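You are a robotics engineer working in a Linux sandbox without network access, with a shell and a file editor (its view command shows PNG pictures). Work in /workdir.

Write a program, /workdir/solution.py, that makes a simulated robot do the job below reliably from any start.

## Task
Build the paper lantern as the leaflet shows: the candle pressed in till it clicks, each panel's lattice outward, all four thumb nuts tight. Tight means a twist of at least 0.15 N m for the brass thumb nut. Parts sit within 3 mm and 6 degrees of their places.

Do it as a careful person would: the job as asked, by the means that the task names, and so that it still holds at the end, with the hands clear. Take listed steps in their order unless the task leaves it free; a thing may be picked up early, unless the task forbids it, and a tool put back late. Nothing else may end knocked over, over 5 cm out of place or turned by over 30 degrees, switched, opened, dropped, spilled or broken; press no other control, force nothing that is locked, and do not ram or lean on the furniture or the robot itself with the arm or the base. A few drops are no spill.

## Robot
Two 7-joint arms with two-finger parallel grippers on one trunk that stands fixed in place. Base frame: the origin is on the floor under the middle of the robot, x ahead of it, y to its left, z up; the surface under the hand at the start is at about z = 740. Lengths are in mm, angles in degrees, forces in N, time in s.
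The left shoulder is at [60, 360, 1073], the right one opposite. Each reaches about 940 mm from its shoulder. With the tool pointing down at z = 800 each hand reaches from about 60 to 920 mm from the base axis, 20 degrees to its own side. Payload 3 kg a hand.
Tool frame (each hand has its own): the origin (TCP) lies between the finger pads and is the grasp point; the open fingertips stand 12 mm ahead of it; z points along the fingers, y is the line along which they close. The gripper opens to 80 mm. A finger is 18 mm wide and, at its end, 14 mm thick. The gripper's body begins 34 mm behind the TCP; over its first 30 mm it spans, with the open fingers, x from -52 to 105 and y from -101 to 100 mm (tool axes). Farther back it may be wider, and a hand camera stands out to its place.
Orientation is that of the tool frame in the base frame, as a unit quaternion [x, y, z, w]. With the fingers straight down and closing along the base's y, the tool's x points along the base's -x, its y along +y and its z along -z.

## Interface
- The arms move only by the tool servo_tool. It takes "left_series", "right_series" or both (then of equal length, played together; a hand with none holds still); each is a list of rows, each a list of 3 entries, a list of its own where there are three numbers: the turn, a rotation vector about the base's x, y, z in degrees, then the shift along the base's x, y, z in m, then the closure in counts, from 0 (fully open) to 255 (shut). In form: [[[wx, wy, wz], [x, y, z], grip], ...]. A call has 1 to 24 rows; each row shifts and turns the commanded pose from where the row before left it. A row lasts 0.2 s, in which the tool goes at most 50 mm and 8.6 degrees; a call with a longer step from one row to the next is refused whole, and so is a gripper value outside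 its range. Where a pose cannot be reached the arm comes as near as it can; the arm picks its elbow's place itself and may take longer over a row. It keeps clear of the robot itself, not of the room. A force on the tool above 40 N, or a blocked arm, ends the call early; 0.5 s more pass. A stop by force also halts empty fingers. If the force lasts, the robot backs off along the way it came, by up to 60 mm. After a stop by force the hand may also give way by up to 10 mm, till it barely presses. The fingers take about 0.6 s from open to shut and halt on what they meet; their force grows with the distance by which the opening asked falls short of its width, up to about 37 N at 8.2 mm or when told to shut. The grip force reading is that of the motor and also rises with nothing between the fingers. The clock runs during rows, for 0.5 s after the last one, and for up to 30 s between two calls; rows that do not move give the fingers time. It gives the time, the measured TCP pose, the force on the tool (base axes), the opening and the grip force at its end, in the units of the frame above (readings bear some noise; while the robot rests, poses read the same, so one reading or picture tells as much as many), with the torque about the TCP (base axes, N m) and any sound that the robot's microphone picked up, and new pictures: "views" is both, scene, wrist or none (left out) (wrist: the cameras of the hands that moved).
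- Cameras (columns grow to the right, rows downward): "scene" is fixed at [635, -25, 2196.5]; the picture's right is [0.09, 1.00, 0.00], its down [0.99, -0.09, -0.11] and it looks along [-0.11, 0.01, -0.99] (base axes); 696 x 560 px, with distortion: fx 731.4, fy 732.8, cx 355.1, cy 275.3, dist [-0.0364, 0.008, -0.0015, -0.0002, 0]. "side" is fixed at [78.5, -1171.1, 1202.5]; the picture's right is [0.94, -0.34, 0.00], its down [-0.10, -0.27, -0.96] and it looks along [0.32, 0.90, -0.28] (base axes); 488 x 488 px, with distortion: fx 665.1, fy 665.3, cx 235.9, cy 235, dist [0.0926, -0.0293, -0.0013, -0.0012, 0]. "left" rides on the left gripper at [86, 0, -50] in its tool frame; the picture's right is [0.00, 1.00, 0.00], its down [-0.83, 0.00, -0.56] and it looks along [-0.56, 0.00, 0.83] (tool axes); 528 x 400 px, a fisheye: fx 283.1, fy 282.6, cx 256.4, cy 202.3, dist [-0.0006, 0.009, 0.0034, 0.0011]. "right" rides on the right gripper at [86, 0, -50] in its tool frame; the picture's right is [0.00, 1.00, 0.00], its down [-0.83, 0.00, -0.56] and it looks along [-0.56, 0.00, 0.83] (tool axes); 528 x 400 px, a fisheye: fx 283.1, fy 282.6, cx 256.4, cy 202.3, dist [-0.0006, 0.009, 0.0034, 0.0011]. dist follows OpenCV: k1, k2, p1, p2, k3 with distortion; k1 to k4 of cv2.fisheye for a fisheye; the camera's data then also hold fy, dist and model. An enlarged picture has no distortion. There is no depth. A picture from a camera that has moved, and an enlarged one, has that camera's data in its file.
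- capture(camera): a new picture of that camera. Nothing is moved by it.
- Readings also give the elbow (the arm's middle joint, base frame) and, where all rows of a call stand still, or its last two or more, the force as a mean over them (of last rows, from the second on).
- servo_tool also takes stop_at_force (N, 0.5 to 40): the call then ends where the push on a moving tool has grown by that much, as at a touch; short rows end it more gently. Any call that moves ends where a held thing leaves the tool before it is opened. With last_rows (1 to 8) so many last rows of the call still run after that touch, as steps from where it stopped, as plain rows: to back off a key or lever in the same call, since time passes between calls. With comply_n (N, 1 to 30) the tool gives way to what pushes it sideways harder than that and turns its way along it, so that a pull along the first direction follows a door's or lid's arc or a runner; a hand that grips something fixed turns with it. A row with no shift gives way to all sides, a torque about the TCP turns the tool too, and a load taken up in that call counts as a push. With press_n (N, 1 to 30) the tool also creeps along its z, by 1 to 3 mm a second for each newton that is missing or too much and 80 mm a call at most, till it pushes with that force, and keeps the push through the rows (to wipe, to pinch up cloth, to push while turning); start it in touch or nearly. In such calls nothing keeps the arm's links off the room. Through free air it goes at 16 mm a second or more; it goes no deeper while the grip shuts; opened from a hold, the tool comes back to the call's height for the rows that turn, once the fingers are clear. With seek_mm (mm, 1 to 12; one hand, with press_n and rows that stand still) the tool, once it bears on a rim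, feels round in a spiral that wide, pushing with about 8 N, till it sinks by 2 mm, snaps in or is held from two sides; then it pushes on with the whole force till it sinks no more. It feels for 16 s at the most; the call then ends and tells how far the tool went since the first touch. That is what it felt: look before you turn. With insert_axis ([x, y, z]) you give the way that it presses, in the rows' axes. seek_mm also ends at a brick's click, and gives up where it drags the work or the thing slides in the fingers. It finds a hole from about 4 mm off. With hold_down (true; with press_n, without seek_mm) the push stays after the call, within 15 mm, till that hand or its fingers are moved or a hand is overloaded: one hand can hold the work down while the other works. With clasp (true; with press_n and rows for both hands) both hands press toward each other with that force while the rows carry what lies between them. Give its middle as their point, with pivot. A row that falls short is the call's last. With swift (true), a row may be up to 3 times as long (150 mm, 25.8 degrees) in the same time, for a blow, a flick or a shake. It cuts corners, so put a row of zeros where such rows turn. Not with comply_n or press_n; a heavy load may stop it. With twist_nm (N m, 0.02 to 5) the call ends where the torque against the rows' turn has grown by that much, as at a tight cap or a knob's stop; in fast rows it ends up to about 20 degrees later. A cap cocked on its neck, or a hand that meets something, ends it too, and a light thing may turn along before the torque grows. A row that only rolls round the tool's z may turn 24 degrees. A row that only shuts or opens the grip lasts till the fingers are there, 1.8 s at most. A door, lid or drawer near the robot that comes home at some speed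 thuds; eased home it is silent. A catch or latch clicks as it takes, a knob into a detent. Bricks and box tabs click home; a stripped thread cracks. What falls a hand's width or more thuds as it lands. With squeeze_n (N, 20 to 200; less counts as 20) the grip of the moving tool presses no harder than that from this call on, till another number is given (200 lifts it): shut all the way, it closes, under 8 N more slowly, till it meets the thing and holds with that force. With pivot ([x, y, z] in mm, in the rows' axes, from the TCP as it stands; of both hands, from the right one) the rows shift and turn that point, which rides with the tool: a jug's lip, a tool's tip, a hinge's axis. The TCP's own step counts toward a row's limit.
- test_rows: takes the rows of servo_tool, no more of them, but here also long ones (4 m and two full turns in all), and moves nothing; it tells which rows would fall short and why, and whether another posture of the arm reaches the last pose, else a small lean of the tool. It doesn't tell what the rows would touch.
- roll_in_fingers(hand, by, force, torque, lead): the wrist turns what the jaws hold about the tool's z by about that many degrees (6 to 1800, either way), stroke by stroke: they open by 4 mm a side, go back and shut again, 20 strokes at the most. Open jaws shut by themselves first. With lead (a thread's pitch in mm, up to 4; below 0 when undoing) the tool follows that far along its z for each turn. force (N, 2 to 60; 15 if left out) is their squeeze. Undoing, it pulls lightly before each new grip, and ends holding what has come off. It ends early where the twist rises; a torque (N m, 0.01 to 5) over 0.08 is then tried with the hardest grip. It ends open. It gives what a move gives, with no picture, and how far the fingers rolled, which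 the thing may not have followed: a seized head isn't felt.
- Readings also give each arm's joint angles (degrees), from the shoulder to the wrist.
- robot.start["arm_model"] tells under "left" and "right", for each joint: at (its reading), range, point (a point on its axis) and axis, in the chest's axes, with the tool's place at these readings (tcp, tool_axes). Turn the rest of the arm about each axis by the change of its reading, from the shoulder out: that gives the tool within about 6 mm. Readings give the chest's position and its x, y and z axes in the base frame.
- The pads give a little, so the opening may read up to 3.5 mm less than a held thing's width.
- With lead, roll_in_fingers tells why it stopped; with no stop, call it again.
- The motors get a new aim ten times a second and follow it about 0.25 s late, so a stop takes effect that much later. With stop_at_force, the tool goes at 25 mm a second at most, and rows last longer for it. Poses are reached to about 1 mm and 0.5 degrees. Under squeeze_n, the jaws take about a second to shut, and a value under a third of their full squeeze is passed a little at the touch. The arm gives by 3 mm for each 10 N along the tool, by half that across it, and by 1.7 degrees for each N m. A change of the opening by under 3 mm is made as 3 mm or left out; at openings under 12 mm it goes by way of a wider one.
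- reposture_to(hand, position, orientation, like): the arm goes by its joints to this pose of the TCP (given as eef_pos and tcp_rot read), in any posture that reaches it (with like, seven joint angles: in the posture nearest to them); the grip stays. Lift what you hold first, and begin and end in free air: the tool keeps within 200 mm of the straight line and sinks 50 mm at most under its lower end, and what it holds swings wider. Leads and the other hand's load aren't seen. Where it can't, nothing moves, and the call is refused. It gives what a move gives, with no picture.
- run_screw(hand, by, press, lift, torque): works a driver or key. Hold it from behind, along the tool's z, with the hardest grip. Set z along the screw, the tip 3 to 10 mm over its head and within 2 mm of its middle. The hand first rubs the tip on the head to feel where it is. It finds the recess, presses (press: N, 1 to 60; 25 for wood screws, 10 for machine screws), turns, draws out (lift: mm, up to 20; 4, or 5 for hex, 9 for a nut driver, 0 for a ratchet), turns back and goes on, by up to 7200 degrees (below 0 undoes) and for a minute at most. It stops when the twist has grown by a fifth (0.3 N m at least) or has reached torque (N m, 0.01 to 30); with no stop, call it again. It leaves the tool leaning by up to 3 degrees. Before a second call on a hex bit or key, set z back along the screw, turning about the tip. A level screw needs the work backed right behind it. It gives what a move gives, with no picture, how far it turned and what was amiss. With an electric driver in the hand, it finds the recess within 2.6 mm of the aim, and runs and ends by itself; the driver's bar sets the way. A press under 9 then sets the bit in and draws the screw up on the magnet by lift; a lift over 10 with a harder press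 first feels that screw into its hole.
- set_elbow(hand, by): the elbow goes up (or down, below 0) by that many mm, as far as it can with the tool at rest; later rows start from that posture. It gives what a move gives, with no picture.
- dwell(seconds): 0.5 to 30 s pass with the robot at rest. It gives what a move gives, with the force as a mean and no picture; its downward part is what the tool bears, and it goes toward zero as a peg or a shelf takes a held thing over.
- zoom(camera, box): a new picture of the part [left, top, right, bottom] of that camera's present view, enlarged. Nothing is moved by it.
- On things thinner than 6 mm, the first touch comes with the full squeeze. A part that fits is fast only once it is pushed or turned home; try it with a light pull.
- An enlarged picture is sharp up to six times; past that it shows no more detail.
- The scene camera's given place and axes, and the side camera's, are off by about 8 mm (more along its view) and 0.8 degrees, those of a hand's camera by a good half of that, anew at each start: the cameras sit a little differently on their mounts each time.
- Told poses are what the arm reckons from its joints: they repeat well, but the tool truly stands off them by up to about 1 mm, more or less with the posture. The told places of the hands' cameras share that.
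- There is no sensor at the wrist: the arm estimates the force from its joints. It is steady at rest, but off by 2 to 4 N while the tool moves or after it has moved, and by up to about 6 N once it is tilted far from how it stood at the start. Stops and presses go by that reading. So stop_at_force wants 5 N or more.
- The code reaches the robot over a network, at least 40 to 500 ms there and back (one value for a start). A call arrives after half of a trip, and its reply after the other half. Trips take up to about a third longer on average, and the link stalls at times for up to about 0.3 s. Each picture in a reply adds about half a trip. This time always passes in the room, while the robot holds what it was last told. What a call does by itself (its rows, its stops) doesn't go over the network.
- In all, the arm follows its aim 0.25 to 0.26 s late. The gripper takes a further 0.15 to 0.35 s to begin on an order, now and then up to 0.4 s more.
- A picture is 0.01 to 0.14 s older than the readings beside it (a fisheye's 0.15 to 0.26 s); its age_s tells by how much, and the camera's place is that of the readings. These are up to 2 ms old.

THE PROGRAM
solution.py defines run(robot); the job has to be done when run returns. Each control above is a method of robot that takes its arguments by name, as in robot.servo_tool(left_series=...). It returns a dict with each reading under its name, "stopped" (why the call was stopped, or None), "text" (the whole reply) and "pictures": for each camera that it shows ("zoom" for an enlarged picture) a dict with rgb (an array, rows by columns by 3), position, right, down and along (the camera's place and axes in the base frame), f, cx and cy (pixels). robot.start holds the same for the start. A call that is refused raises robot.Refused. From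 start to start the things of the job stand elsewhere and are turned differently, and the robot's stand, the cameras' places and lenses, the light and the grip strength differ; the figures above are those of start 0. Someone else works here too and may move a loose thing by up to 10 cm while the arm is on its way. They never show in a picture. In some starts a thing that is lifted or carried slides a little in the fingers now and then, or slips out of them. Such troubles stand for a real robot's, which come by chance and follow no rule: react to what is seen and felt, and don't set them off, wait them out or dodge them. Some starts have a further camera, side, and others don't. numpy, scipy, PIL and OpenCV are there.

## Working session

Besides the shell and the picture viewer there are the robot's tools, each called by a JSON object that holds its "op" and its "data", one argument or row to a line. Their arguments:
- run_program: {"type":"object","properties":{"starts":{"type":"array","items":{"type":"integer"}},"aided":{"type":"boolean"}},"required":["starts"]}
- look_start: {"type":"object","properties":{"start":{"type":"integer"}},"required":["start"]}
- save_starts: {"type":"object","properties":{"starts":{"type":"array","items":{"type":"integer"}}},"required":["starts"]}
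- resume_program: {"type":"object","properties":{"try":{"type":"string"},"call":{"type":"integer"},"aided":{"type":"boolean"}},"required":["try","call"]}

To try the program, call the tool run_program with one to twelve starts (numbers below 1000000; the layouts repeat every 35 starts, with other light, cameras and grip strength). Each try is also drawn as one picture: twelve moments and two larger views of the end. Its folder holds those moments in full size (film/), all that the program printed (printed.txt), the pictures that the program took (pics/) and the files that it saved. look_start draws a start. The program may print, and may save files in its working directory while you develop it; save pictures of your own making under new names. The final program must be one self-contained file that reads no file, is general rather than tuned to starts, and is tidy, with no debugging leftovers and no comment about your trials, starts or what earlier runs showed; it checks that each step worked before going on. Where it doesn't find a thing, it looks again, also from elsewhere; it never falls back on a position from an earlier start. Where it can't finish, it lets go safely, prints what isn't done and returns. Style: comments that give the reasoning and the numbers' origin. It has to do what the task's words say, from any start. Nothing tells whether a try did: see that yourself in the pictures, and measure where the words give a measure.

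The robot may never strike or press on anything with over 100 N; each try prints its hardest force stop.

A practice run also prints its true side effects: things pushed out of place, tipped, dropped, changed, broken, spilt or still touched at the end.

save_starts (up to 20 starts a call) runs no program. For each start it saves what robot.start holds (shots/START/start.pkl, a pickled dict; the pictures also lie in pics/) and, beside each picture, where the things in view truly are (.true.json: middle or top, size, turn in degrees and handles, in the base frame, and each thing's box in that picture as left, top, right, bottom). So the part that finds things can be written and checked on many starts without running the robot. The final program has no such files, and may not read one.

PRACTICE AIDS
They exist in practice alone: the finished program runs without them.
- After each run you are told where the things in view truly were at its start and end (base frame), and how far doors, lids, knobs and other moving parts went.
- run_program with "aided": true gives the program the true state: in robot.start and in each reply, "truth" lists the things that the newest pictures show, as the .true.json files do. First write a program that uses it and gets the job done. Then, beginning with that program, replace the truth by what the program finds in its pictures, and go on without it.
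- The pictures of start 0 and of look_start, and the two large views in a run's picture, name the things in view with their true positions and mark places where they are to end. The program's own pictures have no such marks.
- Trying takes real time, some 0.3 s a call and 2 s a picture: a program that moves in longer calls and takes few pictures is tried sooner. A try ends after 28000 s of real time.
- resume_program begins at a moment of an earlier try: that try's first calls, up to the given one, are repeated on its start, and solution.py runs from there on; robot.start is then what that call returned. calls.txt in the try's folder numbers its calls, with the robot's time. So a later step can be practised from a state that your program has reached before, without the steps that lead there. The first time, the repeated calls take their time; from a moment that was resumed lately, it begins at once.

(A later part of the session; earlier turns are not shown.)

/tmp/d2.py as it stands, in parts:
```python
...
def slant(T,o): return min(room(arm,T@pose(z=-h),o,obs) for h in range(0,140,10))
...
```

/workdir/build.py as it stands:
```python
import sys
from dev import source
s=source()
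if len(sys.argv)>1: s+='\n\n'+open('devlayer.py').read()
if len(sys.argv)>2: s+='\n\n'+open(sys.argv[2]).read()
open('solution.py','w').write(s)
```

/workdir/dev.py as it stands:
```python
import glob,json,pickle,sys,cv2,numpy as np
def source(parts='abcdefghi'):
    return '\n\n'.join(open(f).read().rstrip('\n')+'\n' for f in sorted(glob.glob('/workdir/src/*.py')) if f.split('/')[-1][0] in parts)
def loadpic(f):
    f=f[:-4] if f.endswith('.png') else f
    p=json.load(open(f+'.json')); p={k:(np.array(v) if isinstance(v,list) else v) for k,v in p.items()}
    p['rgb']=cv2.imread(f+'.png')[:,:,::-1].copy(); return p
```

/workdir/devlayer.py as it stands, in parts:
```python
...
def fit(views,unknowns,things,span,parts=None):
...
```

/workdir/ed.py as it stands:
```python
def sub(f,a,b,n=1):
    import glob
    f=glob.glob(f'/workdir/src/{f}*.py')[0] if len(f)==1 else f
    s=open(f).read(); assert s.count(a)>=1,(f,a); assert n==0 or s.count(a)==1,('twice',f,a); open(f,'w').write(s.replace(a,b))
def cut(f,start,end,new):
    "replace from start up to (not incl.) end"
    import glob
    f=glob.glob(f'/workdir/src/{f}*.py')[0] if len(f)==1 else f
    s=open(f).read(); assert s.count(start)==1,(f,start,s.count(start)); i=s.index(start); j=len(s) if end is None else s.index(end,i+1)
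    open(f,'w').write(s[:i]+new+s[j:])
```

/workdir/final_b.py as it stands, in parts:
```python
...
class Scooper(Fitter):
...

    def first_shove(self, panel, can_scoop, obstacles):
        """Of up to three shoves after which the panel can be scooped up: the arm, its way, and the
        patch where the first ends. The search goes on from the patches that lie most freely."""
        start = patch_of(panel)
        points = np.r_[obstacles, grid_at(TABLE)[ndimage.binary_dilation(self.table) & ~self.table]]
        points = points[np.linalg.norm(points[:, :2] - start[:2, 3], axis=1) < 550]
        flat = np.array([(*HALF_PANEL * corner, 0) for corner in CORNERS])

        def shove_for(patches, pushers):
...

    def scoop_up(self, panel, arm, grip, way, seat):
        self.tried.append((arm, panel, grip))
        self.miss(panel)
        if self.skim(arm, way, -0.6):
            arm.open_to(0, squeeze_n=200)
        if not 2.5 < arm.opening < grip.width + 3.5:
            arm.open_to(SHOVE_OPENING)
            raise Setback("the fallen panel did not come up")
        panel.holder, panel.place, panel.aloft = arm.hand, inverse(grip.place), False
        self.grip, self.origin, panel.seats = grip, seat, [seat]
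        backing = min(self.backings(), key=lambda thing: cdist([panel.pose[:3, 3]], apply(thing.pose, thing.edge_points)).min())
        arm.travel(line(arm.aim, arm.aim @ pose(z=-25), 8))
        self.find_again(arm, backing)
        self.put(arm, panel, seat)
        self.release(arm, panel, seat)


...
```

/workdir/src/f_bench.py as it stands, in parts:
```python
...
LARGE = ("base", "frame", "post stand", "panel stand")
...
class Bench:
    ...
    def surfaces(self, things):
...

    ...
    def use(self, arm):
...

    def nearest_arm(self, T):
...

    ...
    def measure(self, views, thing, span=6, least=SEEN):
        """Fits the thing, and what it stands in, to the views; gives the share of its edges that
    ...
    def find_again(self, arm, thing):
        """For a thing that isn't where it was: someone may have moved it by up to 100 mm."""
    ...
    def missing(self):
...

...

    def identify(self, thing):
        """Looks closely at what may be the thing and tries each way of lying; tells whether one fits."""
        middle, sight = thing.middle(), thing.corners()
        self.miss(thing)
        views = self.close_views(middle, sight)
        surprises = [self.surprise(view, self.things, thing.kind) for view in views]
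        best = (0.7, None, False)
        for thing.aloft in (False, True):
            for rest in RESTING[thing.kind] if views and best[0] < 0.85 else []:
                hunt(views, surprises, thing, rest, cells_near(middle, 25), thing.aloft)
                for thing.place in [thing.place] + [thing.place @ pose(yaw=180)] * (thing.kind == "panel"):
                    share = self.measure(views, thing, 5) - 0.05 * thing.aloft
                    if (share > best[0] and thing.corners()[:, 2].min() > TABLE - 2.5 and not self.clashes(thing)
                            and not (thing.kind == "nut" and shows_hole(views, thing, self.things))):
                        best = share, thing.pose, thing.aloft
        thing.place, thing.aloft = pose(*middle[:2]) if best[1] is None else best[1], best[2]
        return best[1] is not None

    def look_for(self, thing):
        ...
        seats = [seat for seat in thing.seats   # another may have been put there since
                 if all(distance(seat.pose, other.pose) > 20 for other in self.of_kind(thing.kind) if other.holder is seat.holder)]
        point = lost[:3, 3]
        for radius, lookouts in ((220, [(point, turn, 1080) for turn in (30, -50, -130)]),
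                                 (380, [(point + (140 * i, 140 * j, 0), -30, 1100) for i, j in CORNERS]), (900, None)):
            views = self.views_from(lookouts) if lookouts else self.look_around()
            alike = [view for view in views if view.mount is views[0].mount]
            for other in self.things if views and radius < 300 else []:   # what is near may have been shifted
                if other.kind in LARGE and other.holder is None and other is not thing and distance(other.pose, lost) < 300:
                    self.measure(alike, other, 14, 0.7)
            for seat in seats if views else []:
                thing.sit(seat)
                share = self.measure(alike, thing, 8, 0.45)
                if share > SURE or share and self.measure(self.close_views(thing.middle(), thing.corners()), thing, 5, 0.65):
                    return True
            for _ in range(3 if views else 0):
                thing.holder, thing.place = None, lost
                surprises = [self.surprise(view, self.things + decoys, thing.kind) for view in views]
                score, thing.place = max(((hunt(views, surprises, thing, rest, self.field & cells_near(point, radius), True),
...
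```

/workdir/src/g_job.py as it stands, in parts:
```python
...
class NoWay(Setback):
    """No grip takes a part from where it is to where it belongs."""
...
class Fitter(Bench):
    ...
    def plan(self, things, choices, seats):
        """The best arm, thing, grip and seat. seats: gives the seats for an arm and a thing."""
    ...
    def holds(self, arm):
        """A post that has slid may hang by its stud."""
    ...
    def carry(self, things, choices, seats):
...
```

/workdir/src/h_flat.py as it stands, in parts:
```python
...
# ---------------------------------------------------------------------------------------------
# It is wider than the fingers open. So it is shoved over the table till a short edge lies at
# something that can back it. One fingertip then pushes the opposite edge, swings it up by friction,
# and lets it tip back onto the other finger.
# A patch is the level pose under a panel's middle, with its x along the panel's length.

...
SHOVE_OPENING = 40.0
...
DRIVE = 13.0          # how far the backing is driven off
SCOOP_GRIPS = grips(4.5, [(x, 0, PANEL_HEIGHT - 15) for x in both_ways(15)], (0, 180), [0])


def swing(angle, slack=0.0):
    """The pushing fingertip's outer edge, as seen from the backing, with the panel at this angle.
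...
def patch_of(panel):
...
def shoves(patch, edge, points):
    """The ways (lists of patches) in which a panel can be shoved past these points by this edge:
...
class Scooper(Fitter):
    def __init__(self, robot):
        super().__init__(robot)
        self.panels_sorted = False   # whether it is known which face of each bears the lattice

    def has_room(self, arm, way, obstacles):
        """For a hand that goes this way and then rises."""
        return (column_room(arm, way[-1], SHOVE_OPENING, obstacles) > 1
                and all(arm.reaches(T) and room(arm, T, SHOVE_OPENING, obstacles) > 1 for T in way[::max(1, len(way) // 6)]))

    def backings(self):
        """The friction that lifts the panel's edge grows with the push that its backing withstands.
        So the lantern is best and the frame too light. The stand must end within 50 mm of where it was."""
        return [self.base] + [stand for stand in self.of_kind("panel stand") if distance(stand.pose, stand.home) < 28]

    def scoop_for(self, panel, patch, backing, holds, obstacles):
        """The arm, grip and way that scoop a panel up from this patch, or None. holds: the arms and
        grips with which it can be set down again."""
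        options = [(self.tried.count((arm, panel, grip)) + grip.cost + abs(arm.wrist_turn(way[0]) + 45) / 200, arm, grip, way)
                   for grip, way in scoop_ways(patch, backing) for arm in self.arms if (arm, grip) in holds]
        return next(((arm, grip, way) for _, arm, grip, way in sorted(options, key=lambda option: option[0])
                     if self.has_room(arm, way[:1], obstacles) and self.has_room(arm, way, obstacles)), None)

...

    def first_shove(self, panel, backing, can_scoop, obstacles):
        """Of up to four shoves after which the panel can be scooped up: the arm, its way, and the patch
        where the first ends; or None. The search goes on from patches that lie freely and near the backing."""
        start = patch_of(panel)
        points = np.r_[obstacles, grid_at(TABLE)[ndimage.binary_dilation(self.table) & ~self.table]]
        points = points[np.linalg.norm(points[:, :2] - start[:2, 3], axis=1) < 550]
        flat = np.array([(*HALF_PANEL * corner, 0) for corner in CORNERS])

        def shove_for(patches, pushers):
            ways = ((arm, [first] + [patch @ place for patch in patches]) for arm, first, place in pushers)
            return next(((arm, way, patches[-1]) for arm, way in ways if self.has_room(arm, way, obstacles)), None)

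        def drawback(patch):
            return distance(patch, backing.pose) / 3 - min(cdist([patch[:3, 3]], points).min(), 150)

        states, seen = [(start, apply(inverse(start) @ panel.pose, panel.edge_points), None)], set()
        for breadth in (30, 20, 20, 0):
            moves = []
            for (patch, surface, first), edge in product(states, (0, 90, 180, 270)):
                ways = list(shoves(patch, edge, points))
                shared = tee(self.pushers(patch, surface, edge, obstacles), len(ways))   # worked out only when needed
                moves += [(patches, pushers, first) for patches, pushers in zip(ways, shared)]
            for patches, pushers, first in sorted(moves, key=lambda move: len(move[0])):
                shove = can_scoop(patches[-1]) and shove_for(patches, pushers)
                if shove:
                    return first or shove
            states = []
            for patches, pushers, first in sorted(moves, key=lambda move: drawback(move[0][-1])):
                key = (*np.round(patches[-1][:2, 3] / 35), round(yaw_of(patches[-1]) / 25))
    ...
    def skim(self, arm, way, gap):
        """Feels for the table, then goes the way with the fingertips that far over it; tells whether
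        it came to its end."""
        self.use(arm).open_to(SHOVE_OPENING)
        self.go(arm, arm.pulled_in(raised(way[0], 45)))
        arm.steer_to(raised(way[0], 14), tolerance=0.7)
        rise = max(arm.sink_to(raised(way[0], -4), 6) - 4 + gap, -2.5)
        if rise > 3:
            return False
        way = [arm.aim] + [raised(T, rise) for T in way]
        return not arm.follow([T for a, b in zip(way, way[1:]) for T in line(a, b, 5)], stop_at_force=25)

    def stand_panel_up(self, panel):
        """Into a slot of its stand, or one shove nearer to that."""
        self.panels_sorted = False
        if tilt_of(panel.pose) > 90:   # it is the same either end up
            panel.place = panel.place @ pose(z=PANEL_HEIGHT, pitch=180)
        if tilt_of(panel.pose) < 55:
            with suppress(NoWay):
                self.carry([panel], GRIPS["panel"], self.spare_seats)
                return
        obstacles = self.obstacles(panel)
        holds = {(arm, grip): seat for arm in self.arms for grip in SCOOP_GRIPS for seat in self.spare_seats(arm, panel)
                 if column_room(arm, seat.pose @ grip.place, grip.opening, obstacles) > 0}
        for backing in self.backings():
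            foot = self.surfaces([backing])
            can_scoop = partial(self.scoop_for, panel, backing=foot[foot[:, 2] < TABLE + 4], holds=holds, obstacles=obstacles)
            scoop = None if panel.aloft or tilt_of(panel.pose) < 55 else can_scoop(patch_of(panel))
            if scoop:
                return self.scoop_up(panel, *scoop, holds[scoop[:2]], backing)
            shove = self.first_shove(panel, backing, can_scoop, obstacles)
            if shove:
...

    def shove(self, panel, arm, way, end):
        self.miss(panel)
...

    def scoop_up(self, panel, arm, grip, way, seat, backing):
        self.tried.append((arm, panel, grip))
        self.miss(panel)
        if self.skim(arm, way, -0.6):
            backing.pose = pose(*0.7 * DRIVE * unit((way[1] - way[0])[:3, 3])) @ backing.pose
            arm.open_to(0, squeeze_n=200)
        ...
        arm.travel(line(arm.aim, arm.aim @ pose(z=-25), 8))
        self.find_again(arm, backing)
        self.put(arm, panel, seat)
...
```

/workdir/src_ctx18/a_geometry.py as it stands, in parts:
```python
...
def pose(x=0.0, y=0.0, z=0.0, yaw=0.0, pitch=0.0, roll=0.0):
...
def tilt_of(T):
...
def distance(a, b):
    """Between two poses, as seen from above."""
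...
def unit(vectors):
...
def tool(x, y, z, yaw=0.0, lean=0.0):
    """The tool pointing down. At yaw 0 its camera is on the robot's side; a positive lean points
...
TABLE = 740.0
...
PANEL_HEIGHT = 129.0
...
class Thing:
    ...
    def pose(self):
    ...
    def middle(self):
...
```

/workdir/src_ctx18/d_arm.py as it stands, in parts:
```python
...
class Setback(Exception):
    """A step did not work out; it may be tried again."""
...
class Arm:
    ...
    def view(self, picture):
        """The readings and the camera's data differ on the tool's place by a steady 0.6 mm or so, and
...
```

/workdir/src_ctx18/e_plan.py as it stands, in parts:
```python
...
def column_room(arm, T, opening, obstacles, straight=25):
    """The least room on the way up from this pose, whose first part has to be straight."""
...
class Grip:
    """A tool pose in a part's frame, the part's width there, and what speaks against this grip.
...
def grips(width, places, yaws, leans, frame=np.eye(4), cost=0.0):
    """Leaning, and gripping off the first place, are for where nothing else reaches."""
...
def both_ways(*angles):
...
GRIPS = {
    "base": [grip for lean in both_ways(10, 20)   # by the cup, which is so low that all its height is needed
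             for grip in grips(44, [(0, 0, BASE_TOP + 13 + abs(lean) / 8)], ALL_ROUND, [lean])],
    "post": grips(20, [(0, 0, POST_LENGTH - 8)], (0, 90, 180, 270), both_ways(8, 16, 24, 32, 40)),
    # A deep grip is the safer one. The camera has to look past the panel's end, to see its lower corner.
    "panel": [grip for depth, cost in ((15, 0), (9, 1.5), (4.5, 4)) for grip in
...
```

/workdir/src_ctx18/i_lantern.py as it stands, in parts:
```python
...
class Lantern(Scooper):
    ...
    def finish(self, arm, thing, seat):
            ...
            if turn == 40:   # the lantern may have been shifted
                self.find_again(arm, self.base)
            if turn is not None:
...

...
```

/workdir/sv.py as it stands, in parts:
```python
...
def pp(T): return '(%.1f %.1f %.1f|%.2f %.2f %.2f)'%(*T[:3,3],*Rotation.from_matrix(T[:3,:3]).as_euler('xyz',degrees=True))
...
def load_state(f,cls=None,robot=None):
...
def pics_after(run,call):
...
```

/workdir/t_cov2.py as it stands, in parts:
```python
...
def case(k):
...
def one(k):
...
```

```bash
cd /workdir && cat > t_173.py <<'E'
from sv import *
run='079_start173'
b=load_state(f'runs/{run}/state696.pkl')
fs=pics_after(run,696)[:6]; print(fs)
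arm=b.arms[0]
views=[arm.view(loadpic(f)) for f in fs[3:6]]
nut=b.missing()[0]
start=pose(755.1,-385.4,752.1,152.5,90)
import cv2
ims=[]
for vs in ([0],[1],[2],[0,1],[1,2],[0,2],[0,1,2]):
    nut.place=start; nut.aloft=False
    s=b.measure([views[k] for k in vs],nut,5,0.1); s=b.measure([views[k] for k in vs],nut,3,0.1)
    print(vs,round(s,2),nut.middle(),nut.pose[:3,2])
cv2.imwrite('m.png',np.hstack([np.clip(v.rgb,0,255).astype(np.uint8)[:,:,::-1] for v in views]))
E
python3 t_173.py; tail -4 runs/079_start173/log.txt; ls runs/079_start173 | grep -v "^f[0-9]\|^st"; grep -n -A32 "^def fit" src/c_vision.py
```

```text
['runs/079_start173/pics/753_right.png', 'runs/079_start173/pics/755_right.png', 'runs/079_start173/pics/757_right.png', 'runs/079_start173/pics/760_zoom.png', 'runs/079_start173/pics/762_zoom.png', 'runs/079_start173/pics/764_zoom.png']
[0] 1.0 [ 746.56 -380.63  752.13] [-0.82  0.57  0.  ]
[1] 0.98 [ 745.83 -380.32  752.13] [-0.82  0.58  0.  ]
[2] 0.8 [ 746.48 -381.78  752.13] [-0.82  0.58  0.  ]
[0, 1] 0.94 [ 746.27 -380.5   752.13] [-0.82  0.58  0.  ]
[1, 2] 0.61 [ 746.17 -381.52  752.13] [-0.81  0.58  0.  ]
[0, 2] 0.65 [ 746.67 -380.72  752.13] [-0.82  0.57  0.  ]
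[0, 1, 2] 0.69 [ 746.34 -380.52  752.13] [-0.82  0.58  0.  ]
 781   1824 end nut(378.6 -137.2 914.0|42.6 0.0 0.0)
 781   1824 end nut(685.0 -494.7 0.0|0.0 0.0 0.0)
 781   1824 mount (2.1 1.9 -6.7|0.1 -0.1 0.2) told (0.0 0.0 0.0|-0.0 0.0 0.0) bias [-0.06 -0.58  0.  ]
 781   1824 mount (2.0 -1.9 -8.0|0.4 -0.2 0.6) told (0.0 0.0 0.0|-0.0 0.0 0.0) bias [-0.04 -0.62  0.  ]
calls.txt
film
film.png
log.txt
pics
printed.txt
solution.py
211:def fit(views, unknowns, things, span, parts=None):
212-    """Moves things till their edges lie on those in the views; gives each part's share that do.
213-
214-    unknowns: for each thing to move, how far it may be off along and about the axes of its own
215-    frame, or of a pose given as a third entry. things: all that may hide them or lie behind them.
216-    parts: the things whose edges count, if not the unknowns.
217-    """
218-    parts = parts or [unknown[0] for unknown in unknowns]
219-    things = list({id(thing): thing for thing in [*parts, *things]}.values())
220-    owner = np.concatenate([np.full(len(part.edge_points), k) for k, part in enumerate(parts)])
221-    movers = [(thing, thing.place, inverse(thing.pose) @ about[0] if about else np.eye(4))
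222-              for thing, _, *about in unknowns]
223-    freedom = np.concatenate([unknown[1] for unknown in unknowns]).astype(float)
224-    basis = np.diag(freedom)[freedom > 0]
225-    change = np.zeros(len(basis))
226-
227-    def move(amounts):
228-        for (thing, start, about), (x, y, z, roll, pitch, yaw) in zip(movers, (amounts @ basis).reshape(-1, 6)):
229-            thing.place = start @ about @ pose(x, y, z, yaw, pitch, roll) @ inverse(about)
230-        return np.concatenate([apply(part.pose, part.edge_points) for part in parts])
231-
232-    def misses(amounts):
233-        points = move(amounts)
234-        return np.concatenate([((view.project(points[index]) - target) * normal).sum(1) / scale
235-                               for view, (index, normal, scale, target, _) in seen])
236-
237-    for span in np.geomspace(span, 0.5, max(2, int(np.log2(span) + 3))):
238-        points = move(change)
239-        tangents = np.concatenate([part.edge_tangents @ part.pose[:3, :3].T for part in parts])
240-        seen = [(view, find_edges(view, points, tangents, things, span)) for view in views]
241-        seen = [(view, edges) for view, edges in seen if edges is not None]
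242-        if not seen:
243-            return np.zeros(len(parts))
```

View /workdir/m.png

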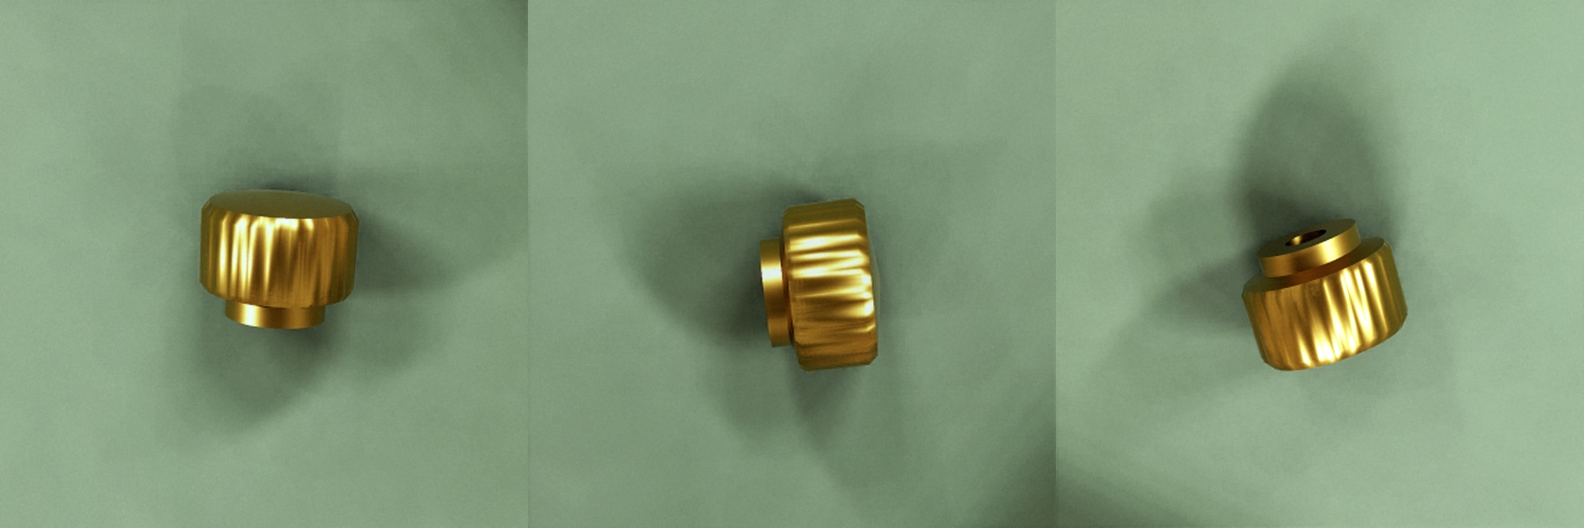

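```bash
cd /workdir && python3 - <<'E'
from ed import *
sub('f','''    def identify(self, thing):
''','''    def share_in_each(self, views, thing):
        """Measures a thing. The arm errs by up to a millimetre, differently in each posture, and a
        round thing may rock: so its share is also taken view by view, with that much freedom."""
        share, shares = self.measure(views, thing, 5), []
        place = thing.place
        for view in views if share else []:
            shares.append(fit([view], [(thing, (1, 1, 0, 0, 0, 0), pose(*thing.middle()))], self.things, 2)[0])
            thing.place = place
        return share and max(share, np.mean(shares) - 0.08)

    def identify(self, thing):
''')
sub('f','share = self.measure(views, thing, 5) - 0.05 * thing.aloft','share = self.share_in_each(views, thing) - 0.05 * thing.aloft')
sub('f','''                if other.kind in LARGE and other.holder is None and other is not thing and distance(other.pose, lost) < 300:
                    self.measure(alike, other, 14, 0.7)
''','''                if (other.kind in LARGE and other.holder is None and other not in self.missing()
                        and distance(other.pose, lost) < 300 and not self.measure(alike, other, 14, 0.7)):
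                    with suppress(Setback):
                        self.find_again(self.use(self.nearest_arm(other.pose)), other)
''')
E
cat > t_173b.py <<'E'
from sv import *
run='079_start173'
for call,mid in ((702,(746,-381,752)),(729,(608,-251,748))):
    b=load_state(f'runs/{run}/state696.pkl')
    fs=pics_after(run,call)[:3]; print(fs)
    arm=b.arms[0]
    views=[arm.view(loadpic(f)) for f in fs]
    nut=b.missing()[0]
    b.things=[t for t in b.things if t is nut or t.kind!='nut' or t.holder]
    nut.place=pose(*mid[:2],740)
    b.close_views=lambda *a:views
    f=b.share_in_each
    def g(v,t):
        r=f(v,t); print('  ',round(r,2),t.aloft,pp(t.pose)); return r
    b.share_in_each=g
    print(b.identify(nut),pp(nut.pose))
E
python3 t_173b.py; sed -n 150,215p src/e_plan.py
```

```text
['runs/079_start173/pics/760_zoom.png', 'runs/079_start173/pics/762_zoom.png', 'runs/079_start173/pics/764_zoom.png']
   0.0 False (745.9 -382.3 740.0|0.00 0.00 -174.41)
   0.0 False (746.1 -382.3 757.0|180.00 0.00 -41.94)
   0.84 False (754.3 -386.4 752.1|-145.36 90.00 0.00)
   0.0 True (746.2 -382.6 740.9|0.19 1.35 -173.71)
   0.0 True (744.9 -381.8 761.6|174.62 4.13 85.00)
   0.81 True (754.2 -386.5 751.9|-122.42 86.24 22.44)
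True (754.3 -386.4 752.1|-145.36 90.00 0.00)
['runs/079_start173/pics/787_zoom.png', 'runs/079_start173/pics/789_zoom.png', 'runs/079_start173/pics/791_zoom.png']
   0.84 False (604.8 -250.5 740.0|0.00 0.00 -75.89)
   0.0 False (606.5 -251.2 757.0|180.00 0.00 68.38)
   0.0 False (613.5 -256.8 752.1|-143.63 90.00 0.00)
   0.86 True (605.6 -251.5 738.3|4.08 4.64 -178.52)
   0.0 True (606.5 -251.2 757.1|-179.99 -0.06 67.97)
   0.0 True (613.0 -257.0 752.3|169.81 89.59 -49.34)
True (604.8 -250.5 740.0|0.00 0.00 -75.89)
UPRIGHTING = [Grip(pose(yaw=side) @ tool(-lean / 7, 0, POST_LENGTH - 18, 0, lean), 20, lean / 20)
              for side in (0, 90, 180, 270) for lean in (0, 20, 32, 45, 50)]
TIPPING = (-46, 32)   # the leans at which the plug and the camera just clear the table
# Heights over its seat at which a part is lined up: just over where it first meets anything.
# A post may have slid; a panel has to pass the studs' tips first, then the tops of the grooves.
LINE_UP = {"candle": (28,), "post": (44, 24), "panel": (158, 134), "frame": (27,), "nut": (16,)}


def grips_as_it_lies(nut, leans):
    """Grips across a nut's flange, however it lies. With the tool at a slant the fingers stay a
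    little short, so that their tips still clear the table when the slant is reversed."""
    axis, middle = nut.pose[:3, 2], apply(nut.pose, (0, 0, 10.5))
    yaws = range(0, 360, 20) if abs(axis[2]) > 0.7 else np.degrees(np.arctan2(axis[1], axis[0])) + np.array([0, 180])
    floor = nut.corners()[:, 2].min()
    return [Grip(inverse(nut.pose) @ pose(*middle[:2], floor, yaw) @ tool(-4 * np.sign(lean), 0, 16, 0, lean), 23, abs(lean) / 20)
            for yaw in yaws for lean in leans]


class Seat(Thing):
    """Where a part is to go, in the lantern, a stand or on the table, and what speaks against this place."""

    def __init__(self, place, holder=None, cost=0.0):
        super().__init__("seat", place, holder, [])
        self.cost = cost
        self.in_lantern = holder is not None and holder.kind == "base"

    def heights(self, kind):
        return LINE_UP[kind] if self.in_lantern or kind == "post" else (25,)

    def taking(self, thing, grip):
        return self


class TiltedSeat(Seat):
    """Its place is that of the tool: the part is set on the table below, as it then hangs."""

    def taking(self, thing, grip):
        place = self.place @ inverse(grip.place)
        lowest = min(apply(place, solid.corners)[:, 2].min() for solid in thing.solids)
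        if tilt_of(place) < tilt_of(thing.pose) - 65:
            return Seat(raised(place, TABLE - lowest), cost=self.cost)
        return None


def plans_for(arm, thing, choices, seats, obstacles, tried):
    """Ways (cost, grip, seat) in which this arm can take the thing and set it down. A grip that has
    been tried on it counts as worse."""
    plans = []
    costs = {grip: grip.cost + 1.2 * tried.count((arm, thing, grip)) for grip in choices}
    for grip in sorted(choices, key=costs.get):
        if plans and costs[grip] > min(plan[0] for plan in plans):
            break
        start = thing.pose @ grip.start
        start_room = column_room(arm, start, grip.opening, obstacles)
        for seat in filter(None, [seat.taking(thing, grip) for seat in seats if start_room > 0]):
            end = seat.pose @ grip.place
            end_room = column_room(arm, end, grip.opening, obstacles, seat.heights(thing.kind)[0])
            if end_room > 0:
                # Room counts most; then a short way for the last joint, well within its range. A wrist
                # that is all but straight follows badly.
                turns = np.array([arm.wrist_turn(start), arm.wrist_turn(end)]) + 40
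                strain = np.ptp(turns) / 300 + (np.abs(turns) / 400 + (np.abs(turns) - 100).clip(0) / 80).sum()
                strain += sum(max(15 - arm.wrist_bend(T), 0) for T in (start, end)) / 10
                plans.append((costs[grip] + seat.cost + 5 / (1 + start_room) + 5 / (1 + end_room) + strain, grip, seat))
    return plans<string>:1597: UserWarning: Gimbal lock detected. Setting third angle to zero since it is not possible to uniquely determine all angles.
<sys>:0: UserWarning: Gimbal lock detected. Setting third angle to zero since it is not possible to uniquely determine all angles.
```

```bash
cd /workdir && grep -n "shove\|skim\|identify =>\|STOP\|sink_to" runs/079_start169/log.txt | cut -c1-220 | sed -n 1,200p | awk '$2>400' | head -70
```

```text
585: 401    966   identify => True
590: 401    966     > first_shove  panel(410.3 131.7 750.9|12.3 -9.1 89.5) base(434.6 -97.0 740.0|35.9 0.0 0.0)  
591: 401    966     first_shove => left  (431.7 70.0 740.0|-82.7 0.0 0.0)
592: 401    966     > shove  panel(410.3 131.7 750.9|12.3 -9.1 89.5) left  (431.7 70.0 740.0|-82.7 0.0 0.0)
593: 401    966       > skim  left  1.20
596: 405    981         sink_to left (353.0 71.7 749.1|12.3 0.0 180.0) 6 => 3.00
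598: 406    983       skim => True
627: 420   1019   identify => False
650: 426   1044   identify => False
673: 432   1069   identify => False
700: 446   1107   identify => True
705: 446   1107     > first_shove  panel(422.0 135.1 750.6|8.1 -8.7 89.3) base(434.2 -96.9 740.0|35.9 0.0 0.0)  
706: 446   1107     first_shove => left  (437.8 77.2 740.0|-77.0 0.0 0.0)
707: 446   1107     > shove  panel(422.0 135.1 750.6|8.1 -8.7 89.3) left  (437.8 77.2 740.0|-77.0 0.0 0.0)
708: 446   1107       > skim  left  1.20
711: 450   1122         sink_to left (360.4 79.6 749.1|8.0 0.0 180.0) 6 => 3.10
713: 451   1124       skim => True
742: 465   1158   identify => True
747: 465   1158     > first_shove  panel(427.7 137.4 750.5|9.6 -9.0 89.2) base(434.2 -97.0 740.0|35.9 0.0 0.0)  
748: 465   1158     first_shove => left  (446.1 74.7 740.0|-85.5 0.0 0.0)
749: 465   1158     > shove  panel(427.7 137.4 750.5|9.6 -9.0 89.2) left  (446.1 74.7 740.0|-85.5 0.0 0.0)
750: 465   1158       > skim  left  1.20
753: 471   1173         sink_to left (367.6 80.2 749.1|9.5 0.0 180.0) 6 => 3.00
755: 472   1175       skim => True
785: 486   1212   identify => True
790: 486   1212     > first_shove  panel(439.8 137.7 752.9|4.8 -11.4 89.6) base(434.1 -97.2 740.0|35.9 0.0 0.0)  
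791: 486   1212     first_shove => left  (452.9 73.7 740.0|-90.3 0.0 0.0)
792: 486   1212     > shove  panel(439.8 137.7 752.9|4.8 -11.4 89.6) left  (452.9 73.7 740.0|-90.3 0.0 0.0)
793: 486   1212       > skim  left  1.20
796: 490   1228         sink_to left (375.5 85.7 749.0|4.7 0.0 180.0) 6 => 3.10
798: 491   1229       skim => True
828: 505   1265   identify => True
833: 505   1265     > first_shove  panel(452.0 139.3 752.3|-0.3 -11.5 88.9) base(434.2 -97.1 740.0|35.9 0.0 0.0)  
834: 505   1265     first_shove => left  (459.2 74.4 740.0|-95.5 0.0 0.0)
835: 505   1265     > shove  panel(452.0 139.3 752.3|-0.3 -11.5 88.9) left  (459.2 74.4 740.0|-95.5 0.0 0.0)
836: 505   1265       > skim  left  1.20
839: 510   1281         sink_to left (383.0 75.4 749.1|-0.5 0.0 180.0) 6 => 3.10
841: 511   1282       skim => True
871: 525   1319   identify => False
894: 531   1341   identify => False
917: 537   1364   identify => False
944: 551   1404   identify => False
967: 557   1426   identify => True
973: 559   1443     > first_shove  panel(461.9 140.4 755.1|-2.4 -13.5 89.3) base(434.0 -97.5 740.0|36.0 0.0 0.0)  
974: 559   1443     first_shove => left  (467.0 75.6 740.0|-92.5 0.0 0.0)
975: 559   1443     > shove  panel(461.9 140.4 755.1|-2.4 -13.5 89.3) left  (467.0 75.6 740.0|-92.5 0.0 0.0)
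976: 559   1443       > skim  left  1.20
979: 564   1455         sink_to left (391.8 97.0 749.1|-2.5 0.0 180.0) 6 => 3.30
981: 565   1457       skim => True
1011: 579   1492   identify => True
1016: 579   1492     > first_shove  panel(469.1 141.4 755.4|-2.2 -14.8 89.4) base(433.8 -97.1 740.0|36.0 0.0 0.0)  
1017: 579   1492     first_shove => left  (459.0 82.2 740.0|-97.4 0.0 0.0)
1018: 579   1492     > shove  panel(469.1 141.4 755.4|-2.2 -14.8 89.4) left  (459.0 82.2 740.0|-97.4 0.0 0.0)
1019: 579   1492       > skim  left  1.20
1022: 589   1513         sink_to left (534.1 74.2 758.7|177.6 0.0 180.0) 6 => 20.80
1023: 589   1513       skim => False
1054: 603   1546   identify => True
1059: 603   1546     > first_shove  panel(469.0 141.3 755.5|-2.2 -14.9 89.3) base(434.1 -96.8 740.0|36.0 0.0 0.0)  
1060: 603   1546     first_shove => left  (458.9 82.1 740.0|-97.4 0.0 0.0)
1061: 603   1546     > shove  panel(469.0 141.3 755.5|-2.2 -14.9 89.3) left  (458.9 82.1 740.0|-97.4 0.0 0.0)
1062: 603   1546       > skim  left  1.20
1065: 608   1563         sink_to left (534.0 74.0 758.8|177.6 0.0 -180.0) 6 => 21.60
1066: 608   1563       skim => False
1067: 609   1564       STOP stopped in row 1 (left hand): the force on the tool passed its limit at 40 N (the readings are from after the stop); the commanded pose is now the measured one heard None
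1068: 609   1564       !! shove the left arm was stopped on its way: stopped in row 1 (left hand): the force on the tool passed its limit at 40 N (the readings are from after the stop); the commanded pose is now the meas
1099: 622   1595   identify => False
1122: 628   1616   identify => False
1145: 634   1636   identify => True
1150: 634   1636     > first_shove  panel(468.9 141.2 755.4|-2.2 -14.7 89.6) base(434.0 -97.0 740.0|35.9 0.0 0.0)  
1151: 634   1636     first_shove => left  (458.8 82.1 740.0|-97.3 0.0 0.0)
```

```bash
cd /workdir && python3 - <<'E'
from ed import *
sub('h','''# It is wider than the fingers open. So it is shoved over the table till a short edge lies at
# something that can back it. One fingertip then pushes the opposite edge, swings it up by friction,
# and lets it tip back onto the other finger.
''','''# It is wider than the fingers open. So it is shoved over the table till a short edge lies at the
# lantern, the one thing heavy enough to back it. One fingertip then pushes the opposite edge, swings
# it up by friction, and lets it tip back onto the other finger.
''')
sub('h','''        self.panels_sorted = False   # whether it is known which face of each bears the lattice
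''','''        self.panels_sorted = False   # whether it is known which face of each bears the lattice
        self.dead_ends = []          # where the fingers did not get down to the table
''')
sub('h','''        return (column_room(arm, way[-1], SHOVE_OPENING, obstacles) > 1
''','''        return (all(distance(way[0], T) > 20 for T in self.dead_ends) and column_room(arm, way[-1], SHOVE_OPENING, obstacles) > 1
''')
cut('h','    def backings(self):','    def scoop_for','')
sub('h','def first_shove(self, panel, backing, can_scoop, obstacles):','def first_shove(self, panel, can_scoop, obstacles):')
sub('h','''        where the first ends; or None. The search goes on from patches that lie freely and near the backing."""''',
'''        where the first ends; or None. The search goes on from patches that lie freely and near the lantern.
        What a panel lies on may be hidden and may move along, so its first shove has to be a long one."""''')
sub('h','distance(patch, backing.pose) / 3','distance(patch, self.base.pose) / 3')
sub('h','''                ways = list(shoves(patch, edge, points))
''','''                ways = [way for way in shoves(patch, edge, points) if first or len(way) > 8 or not panel.aloft]
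''')
sub('h','''        if rise > 3:
            return False
''','''        if rise > 3:
            self.dead_ends.append(way[0])
            raise Setback("the fingers met something over the table")
''')
cut('h','        for backing in self.backings():','    def shove(self','''        foot = self.surfaces([self.base])
        can_scoop = partial(self.scoop_for, panel, backing=foot[foot[:, 2] < TABLE + 4], holds=holds, obstacles=obstacles)
        scoop = None if panel.aloft or tilt_of(panel.pose) < 55 else can_scoop(patch_of(panel))
        if scoop:
            self.scoop_up(panel, *scoop, holds[scoop[:2]])
            return
        shove = self.first_shove(panel, can_scoop, obstacles)
        if not shove:
            raise NoWay("the fallen panel can't be got at")
        self.shove(panel, *shove)

''')
sub('h','def scoop_up(self, panel, arm, grip, way, seat, backing):','def scoop_up(self, panel, arm, grip, way, seat):')
sub('h','''            backing.pose = pose(*0.7 * DRIVE * unit((way[1] - way[0])[:3, 3])) @ backing.pose''','''            self.base.pose = pose(*0.7 * DRIVE * unit((way[1] - way[0])[:3, 3])) @ self.base.pose''')
sub('h','self.find_again(arm, backing)','self.find_again(arm, self.base)')
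E
cat t_cov2.py; nproc
```

```text
# offline: share of flat and leaning panel places that the planner solves
from sv import *
import tw,pickle
def states():
    S=[]
    for f in sorted(glob.glob('runs/07[24]_start*/step*.pkl')+glob.glob('runs/066_start*/step*.pkl')):
        D=pickle.load(open(f,'rb')); T=D['things']
        n=sum(t[0]=='panel' and t[4] for t in T)
        if sum(t[0]=='post' and t[4] for t in T)==4 and n<4 and all(t[3] is not None for t in T if t[0]=='panel'): S.append(f)
    return S
def case(k):
    rng=np.random.default_rng(k); f=S[rng.integers(len(S))]; b=load_state(f)
    st=b.of_kind('panel stand')[0]; p=rng.choice([q for q in b.of_kind('panel') if q.holder is st]); p.holder=None; p.place=pose()
    others=b.obstacles(p); mid=pose(-64.5,0,2.25,90,0,90)
    for _ in range(5000):
        if k%2:
            c=st.pose[:2,3]+rng.uniform(0.15,1)*(b.base.pose[:2,3]-st.pose[:2,3])+rng.normal(0,90,2); T=pose(*c,740,rng.uniform(0,360))
        else:
            sup=[st,st,st,b.of_kind('frame')[0]][rng.integers(4)]; side=90*rng.integers(4); E=sup.pose@pose(yaw=side); C=apply(inverse(E),sup.corners()); h=C[:,2].max()
            inpl=pose(rng.uniform(10,55),rng.uniform(-60,60),0,rng.choice([0,90])+rng.normal(0,15)); far=apply(inpl,[(*HALF_PANEL*q,0) for q in CORNERS])[:,0]
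            if far.min()>-2: continue
            T=E@pose(C[:,0].max(),0,h,pitch=np.degrees(np.arcsin(h/far.max())))@inpl
        l=apply(inverse(T),others)
        if not ((abs(l[:,0])<65)&(abs(l[:,1])<55)&(l[:,2]>(-1 if k%2 else .3))).any() and b.table[cell_at(apply(T,[(*HALF_PANEL*q,0) for q in CORNERS]))].all(): break
    p.place=T@mid; p.aloft=not k%2; return f,b,p
def solve(b,p):
    b.use=lambda a:a; E=[]; B=[]; H=[]
    for a in b.arms: a.would_follow=lambda *x:True; a.travel=lambda x:None; a.open_to=lambda *x:None; a.zoom=lambda *x:None; a.move=lambda *x,**k:None
    b.go=b.grasp=b.rise=b.find_again=b.miss=lambda *a:None; b.measure=lambda *a:True
    flat=pose(-64.5,0,2.25,90,0,90); drag=b.drag
    def shove(panel,arm,way,end): panel.place=end@flat; panel.aloft=False; H.append('s')
    def dr(h,shift):
        drag(h,shift); h.pose=pose(*shift)@h.pose; H.append('D' if h is b.base else 'F')
        if h is not b.base and p.aloft and load_room(h,pose(*-shift)@h.pose,apply(p.pose,p.edge_points))<2: p.place=patch_of(p)@flat; p.aloft=False
    b.shove=shove; b.drag=dr; b.scoop_up=lambda p,*a: (b.fitted.append(p),H.append(a[-1].kind[0].upper()+'!'))
    for k in range(14):
        try:
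            q=b.standing('panel',b.stand_panel_up)[0]; H.append('o')
            q.sit(b.vacant('panel',[pose(yaw=90*k)@pose(0,-PITCH,BASE_TOP) for k in range(4)],b.base)(None,q)[0]); b.fitted.append(q)
        except Detour: pass
        except NoWay: return -1,E,''.join(H)
        if p in b.fitted: return 1,E,''.join(H)
    return 9,E,''.join(H)
def one(k):
    f,b,p=case(k); t=time.time(); n=len(b.loose('panel')); r,E,B=solve(b,p)
    print('%d:%d%s/n%d/%ds'%(k,r,B,n,time.time()-t),end=' ',flush=True); return k,r,B,n,round(time.time()-t)
S=states()
if __name__=='__main__':
    from multiprocessing import Pool
    R=Pool(2).map(one,range(int(sys.argv[1]),int(sys.argv[2])) if len(sys.argv)==3 else list(map(int,sys.argv[1:])),1); print()
    for o in (0,1): print('flat' if o else 'leaning',np.unique([r[1] for r in R if r[0]%2==o],return_counts=True))
2
```

```bash
cd /workdir && python3 - <<'E'
from ed import *
sub('h','''SCOOP_GRIPS = grips(4.5, [(x, 0, PANEL_HEIGHT - 15) for x in both_ways(15)], (0, 180), [0])
''','''SCOOP_GRIPS = grips(4.5, [(x, 0, PANEL_HEIGHT - 15) for x in both_ways(15)], (0, 180), [0])
# One that has come to stand on a long edge is taken by a corner, and comes upright at the opposite slant.
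CORNER_GRIPS = [Grip(pose(yaw=yaw) @ tool(-42, 0, PANEL_HEIGHT - 13, 0, 45), 4.5, 5) for yaw in (0, 180)]
''')
sub('h','''        if tilt_of(panel.pose) < 55:
            with suppress(NoWay):
                self.carry([panel], GRIPS["panel"], self.spare_seats)
''','''        steep = abs(panel.pose[2, 1]) < 0.82
        if steep:
            with suppress(NoWay):
                self.carry([panel], GRIPS["panel"] + CORNER_GRIPS, self.spare_seats)
''')
sub('h','scoop = None if panel.aloft or tilt_of(panel.pose) < 55 else','scoop = None if panel.aloft or steep else')
E
sed -i "s/H.append(a\[-1\].kind\[0\].upper()+'!')/H.append('!')/" t_cov2.py
python3 build.py && python3 t_smoke.py && python3 t_unused.py
cat > t_long.py <<'E'
from t_cov2 import *
for k in (1,3,5,7,9,11):
    f,b,p=case(k); P=patch_of(p); p.place=P@pose(-64.5,0,54.5,0,90)
    b.use=lambda a:a
    for a in b.arms: a.would_follow=lambda *x:True
    try: r=b.plan([p],GRIPS['panel']+CORNER_GRIPS,b.spare_seats); print(k,pp(p.pose),r[0].name,pp(r[2].place),pp(r[3].pose))
    except NoWay as e: print(k,pp(p.pose),e)
E
OMP_NUM_THREADS=1 timeout 200 python3 t_long.py 2>/dev/null; OMP_NUM_THREADS=1 timeout 360 python3 t_cov2.py 0 24 2>&1 | tail -5
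```

```text
reached the first call
unused []
taking unused locals {'grip', 'thing'}
undefined set()
longest 137
1 (747.6 166.5 794.5|165.75 90.00 0.00) no grip takes the panel to its place
3 (715.9 27.1 794.5|169.08 90.00 0.00) no grip takes the panel to its place
5 (712.8 134.7 794.5|-66.31 90.00 0.00) left (-42.0 0.0 116.0|180.00 45.00 180.00) (629.6 236.2 748.0|0.00 0.00 -75.74)
7 (334.0 11.7 794.5|102.49 90.00 0.00) left (-30.0 0.0 114.0|180.00 0.00 180.00) (764.1 137.9 748.0|0.00 0.00 -89.18)
9 (492.2 203.3 794.5|-77.79 90.00 0.00) left (-15.0 0.0 114.0|180.00 8.00 180.00) (835.0 289.5 748.0|0.00 0.00 -87.44)
11 (675.5 27.8 794.5|-173.13 90.00 0.00) no grip takes the panel to its place
1:1s!/n1/0s 0:1ss!/n4/4s 3:1s!/n4/0s 4:1s!/n4/0s 5:1ss!/n2/3s 2:1Dss!/n1/10s 7:1s!/n2/0s 6:1sss!/n4/12s 9:1s!/n3/0s 8:1sss!/n1/12s 11:1sss!/n3/8s 10:1Dooss!/n3/14s 12:1ss!/n3/4s 14:1s!/n1/0s 13:1sss!/n3/13s 15:1sss!/n4/12s 17:1ooDs!/n3/5s 18:1Fss!/n3/5s 16:1sss!/n3/16s 19:1Dss!/n1/6s 21:1ss!/n3/6s 20:1Foosss!/n3/12s 22:-1Fooo/n4/5s 23:-1/n1/11s 
leaning (array([-1,  1]), array([ 1, 11]))
flat (array([-1,  1]), array([ 1, 11]))
```

```bash
cd /workdir && ls runs | tail -3 && grep -n "CORNER_GRIPS" -r src solution.py && grep -c "ST\[" solution.py; sed -n '/def stand_panel_up/,$p' src/h_flat.py
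```

```text
079_start178
079_start179
079_start180
src/h_flat.py:15:CORNER_GRIPS = [Grip(pose(yaw=yaw) @ tool(-42, 0, PANEL_HEIGHT - 13, 0, 45), 4.5, 5) for yaw in (0, 180)]
src/h_flat.py:173:                self.carry([panel], GRIPS["panel"] + CORNER_GRIPS, self.spare_seats)
solution.py:2318:CORNER_GRIPS = [Grip(pose(yaw=yaw) @ tool(-42, 0, PANEL_HEIGHT - 13, 0, 45), 4.5, 5) for yaw in (0, 180)]
solution.py:2476:                self.carry([panel], GRIPS["panel"] + CORNER_GRIPS, self.spare_seats)
0
    def stand_panel_up(self, panel):
        """Into a slot of its stand, or one shove nearer to that."""
        self.panels_sorted = False
        if tilt_of(panel.pose) > 90:   # it is the same either end up
            panel.place = panel.place @ pose(z=PANEL_HEIGHT, pitch=180)
        steep = abs(panel.pose[2, 1]) < 0.82
        if steep:
            with suppress(NoWay):
                self.carry([panel], GRIPS["panel"] + CORNER_GRIPS, self.spare_seats)
                return
        obstacles = self.obstacles(panel)
        holds = {(arm, grip): seat for arm in self.arms for grip in SCOOP_GRIPS for seat in self.spare_seats(arm, panel)
                 if column_room(arm, seat.pose @ grip.place, grip.opening, obstacles) > 0}
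        foot = self.surfaces([self.base])
        can_scoop = partial(self.scoop_for, panel, backing=foot[foot[:, 2] < TABLE + 4], holds=holds, obstacles=obstacles)
        scoop = None if panel.aloft or steep else can_scoop(patch_of(panel))
        if scoop:
            self.scoop_up(panel, *scoop, holds[scoop[:2]])
            return
        shove = self.first_shove(panel, can_scoop, obstacles)
        if not shove:
            raise NoWay("the fallen panel can't be got at")
        self.shove(panel, *shove)

    def shove(self, panel, arm, way, end):
        self.miss(panel)
        panel.place = pose(*end[:2, 3])
        self.skim(arm, way, 1.2)
        arm.travel(line(arm.aim, pose(*-4 * unit(way[-1][:3, 3] - way[-2][:3, 3])) @ arm.aim))

    def scoop_up(self, panel, arm, grip, way, seat):
        self.tried.append((arm, panel, grip))
        self.miss(panel)
        if self.skim(arm, way, -0.6):
            self.base.pose = pose(*0.7 * DRIVE * unit((way[1] - way[0])[:3, 3])) @ self.base.pose
            arm.open_to(0, squeeze_n=200)
        if not 2.5 < arm.opening < grip.width + 3.5:
            arm.open_to(SHOVE_OPENING)
            raise Setback("the fallen panel did not come up")
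        panel.holder, panel.place, panel.aloft = arm.hand, inverse(grip.place), False
        self.grip, self.origin, panel.seats = grip, seat, [seat]
        arm.travel(line(arm.aim, arm.aim @ pose(z=-25), 8))
        self.find_again(arm, self.base)
        self.put(arm, panel, seat)
        self.release(arm, panel, seat)
```

```bash
cd /workdir && python3 build.py && python3 t_smoke.py && cp solution.py final_c.py && cp -r src src_ctx19 && grep -n "open(\|pickle\|imwrite\|truth" solution.py | grep -v "def \|_open\|opening(" | head; wc -l solution.py
```

```text
reached the first call
2869 solution.py
```

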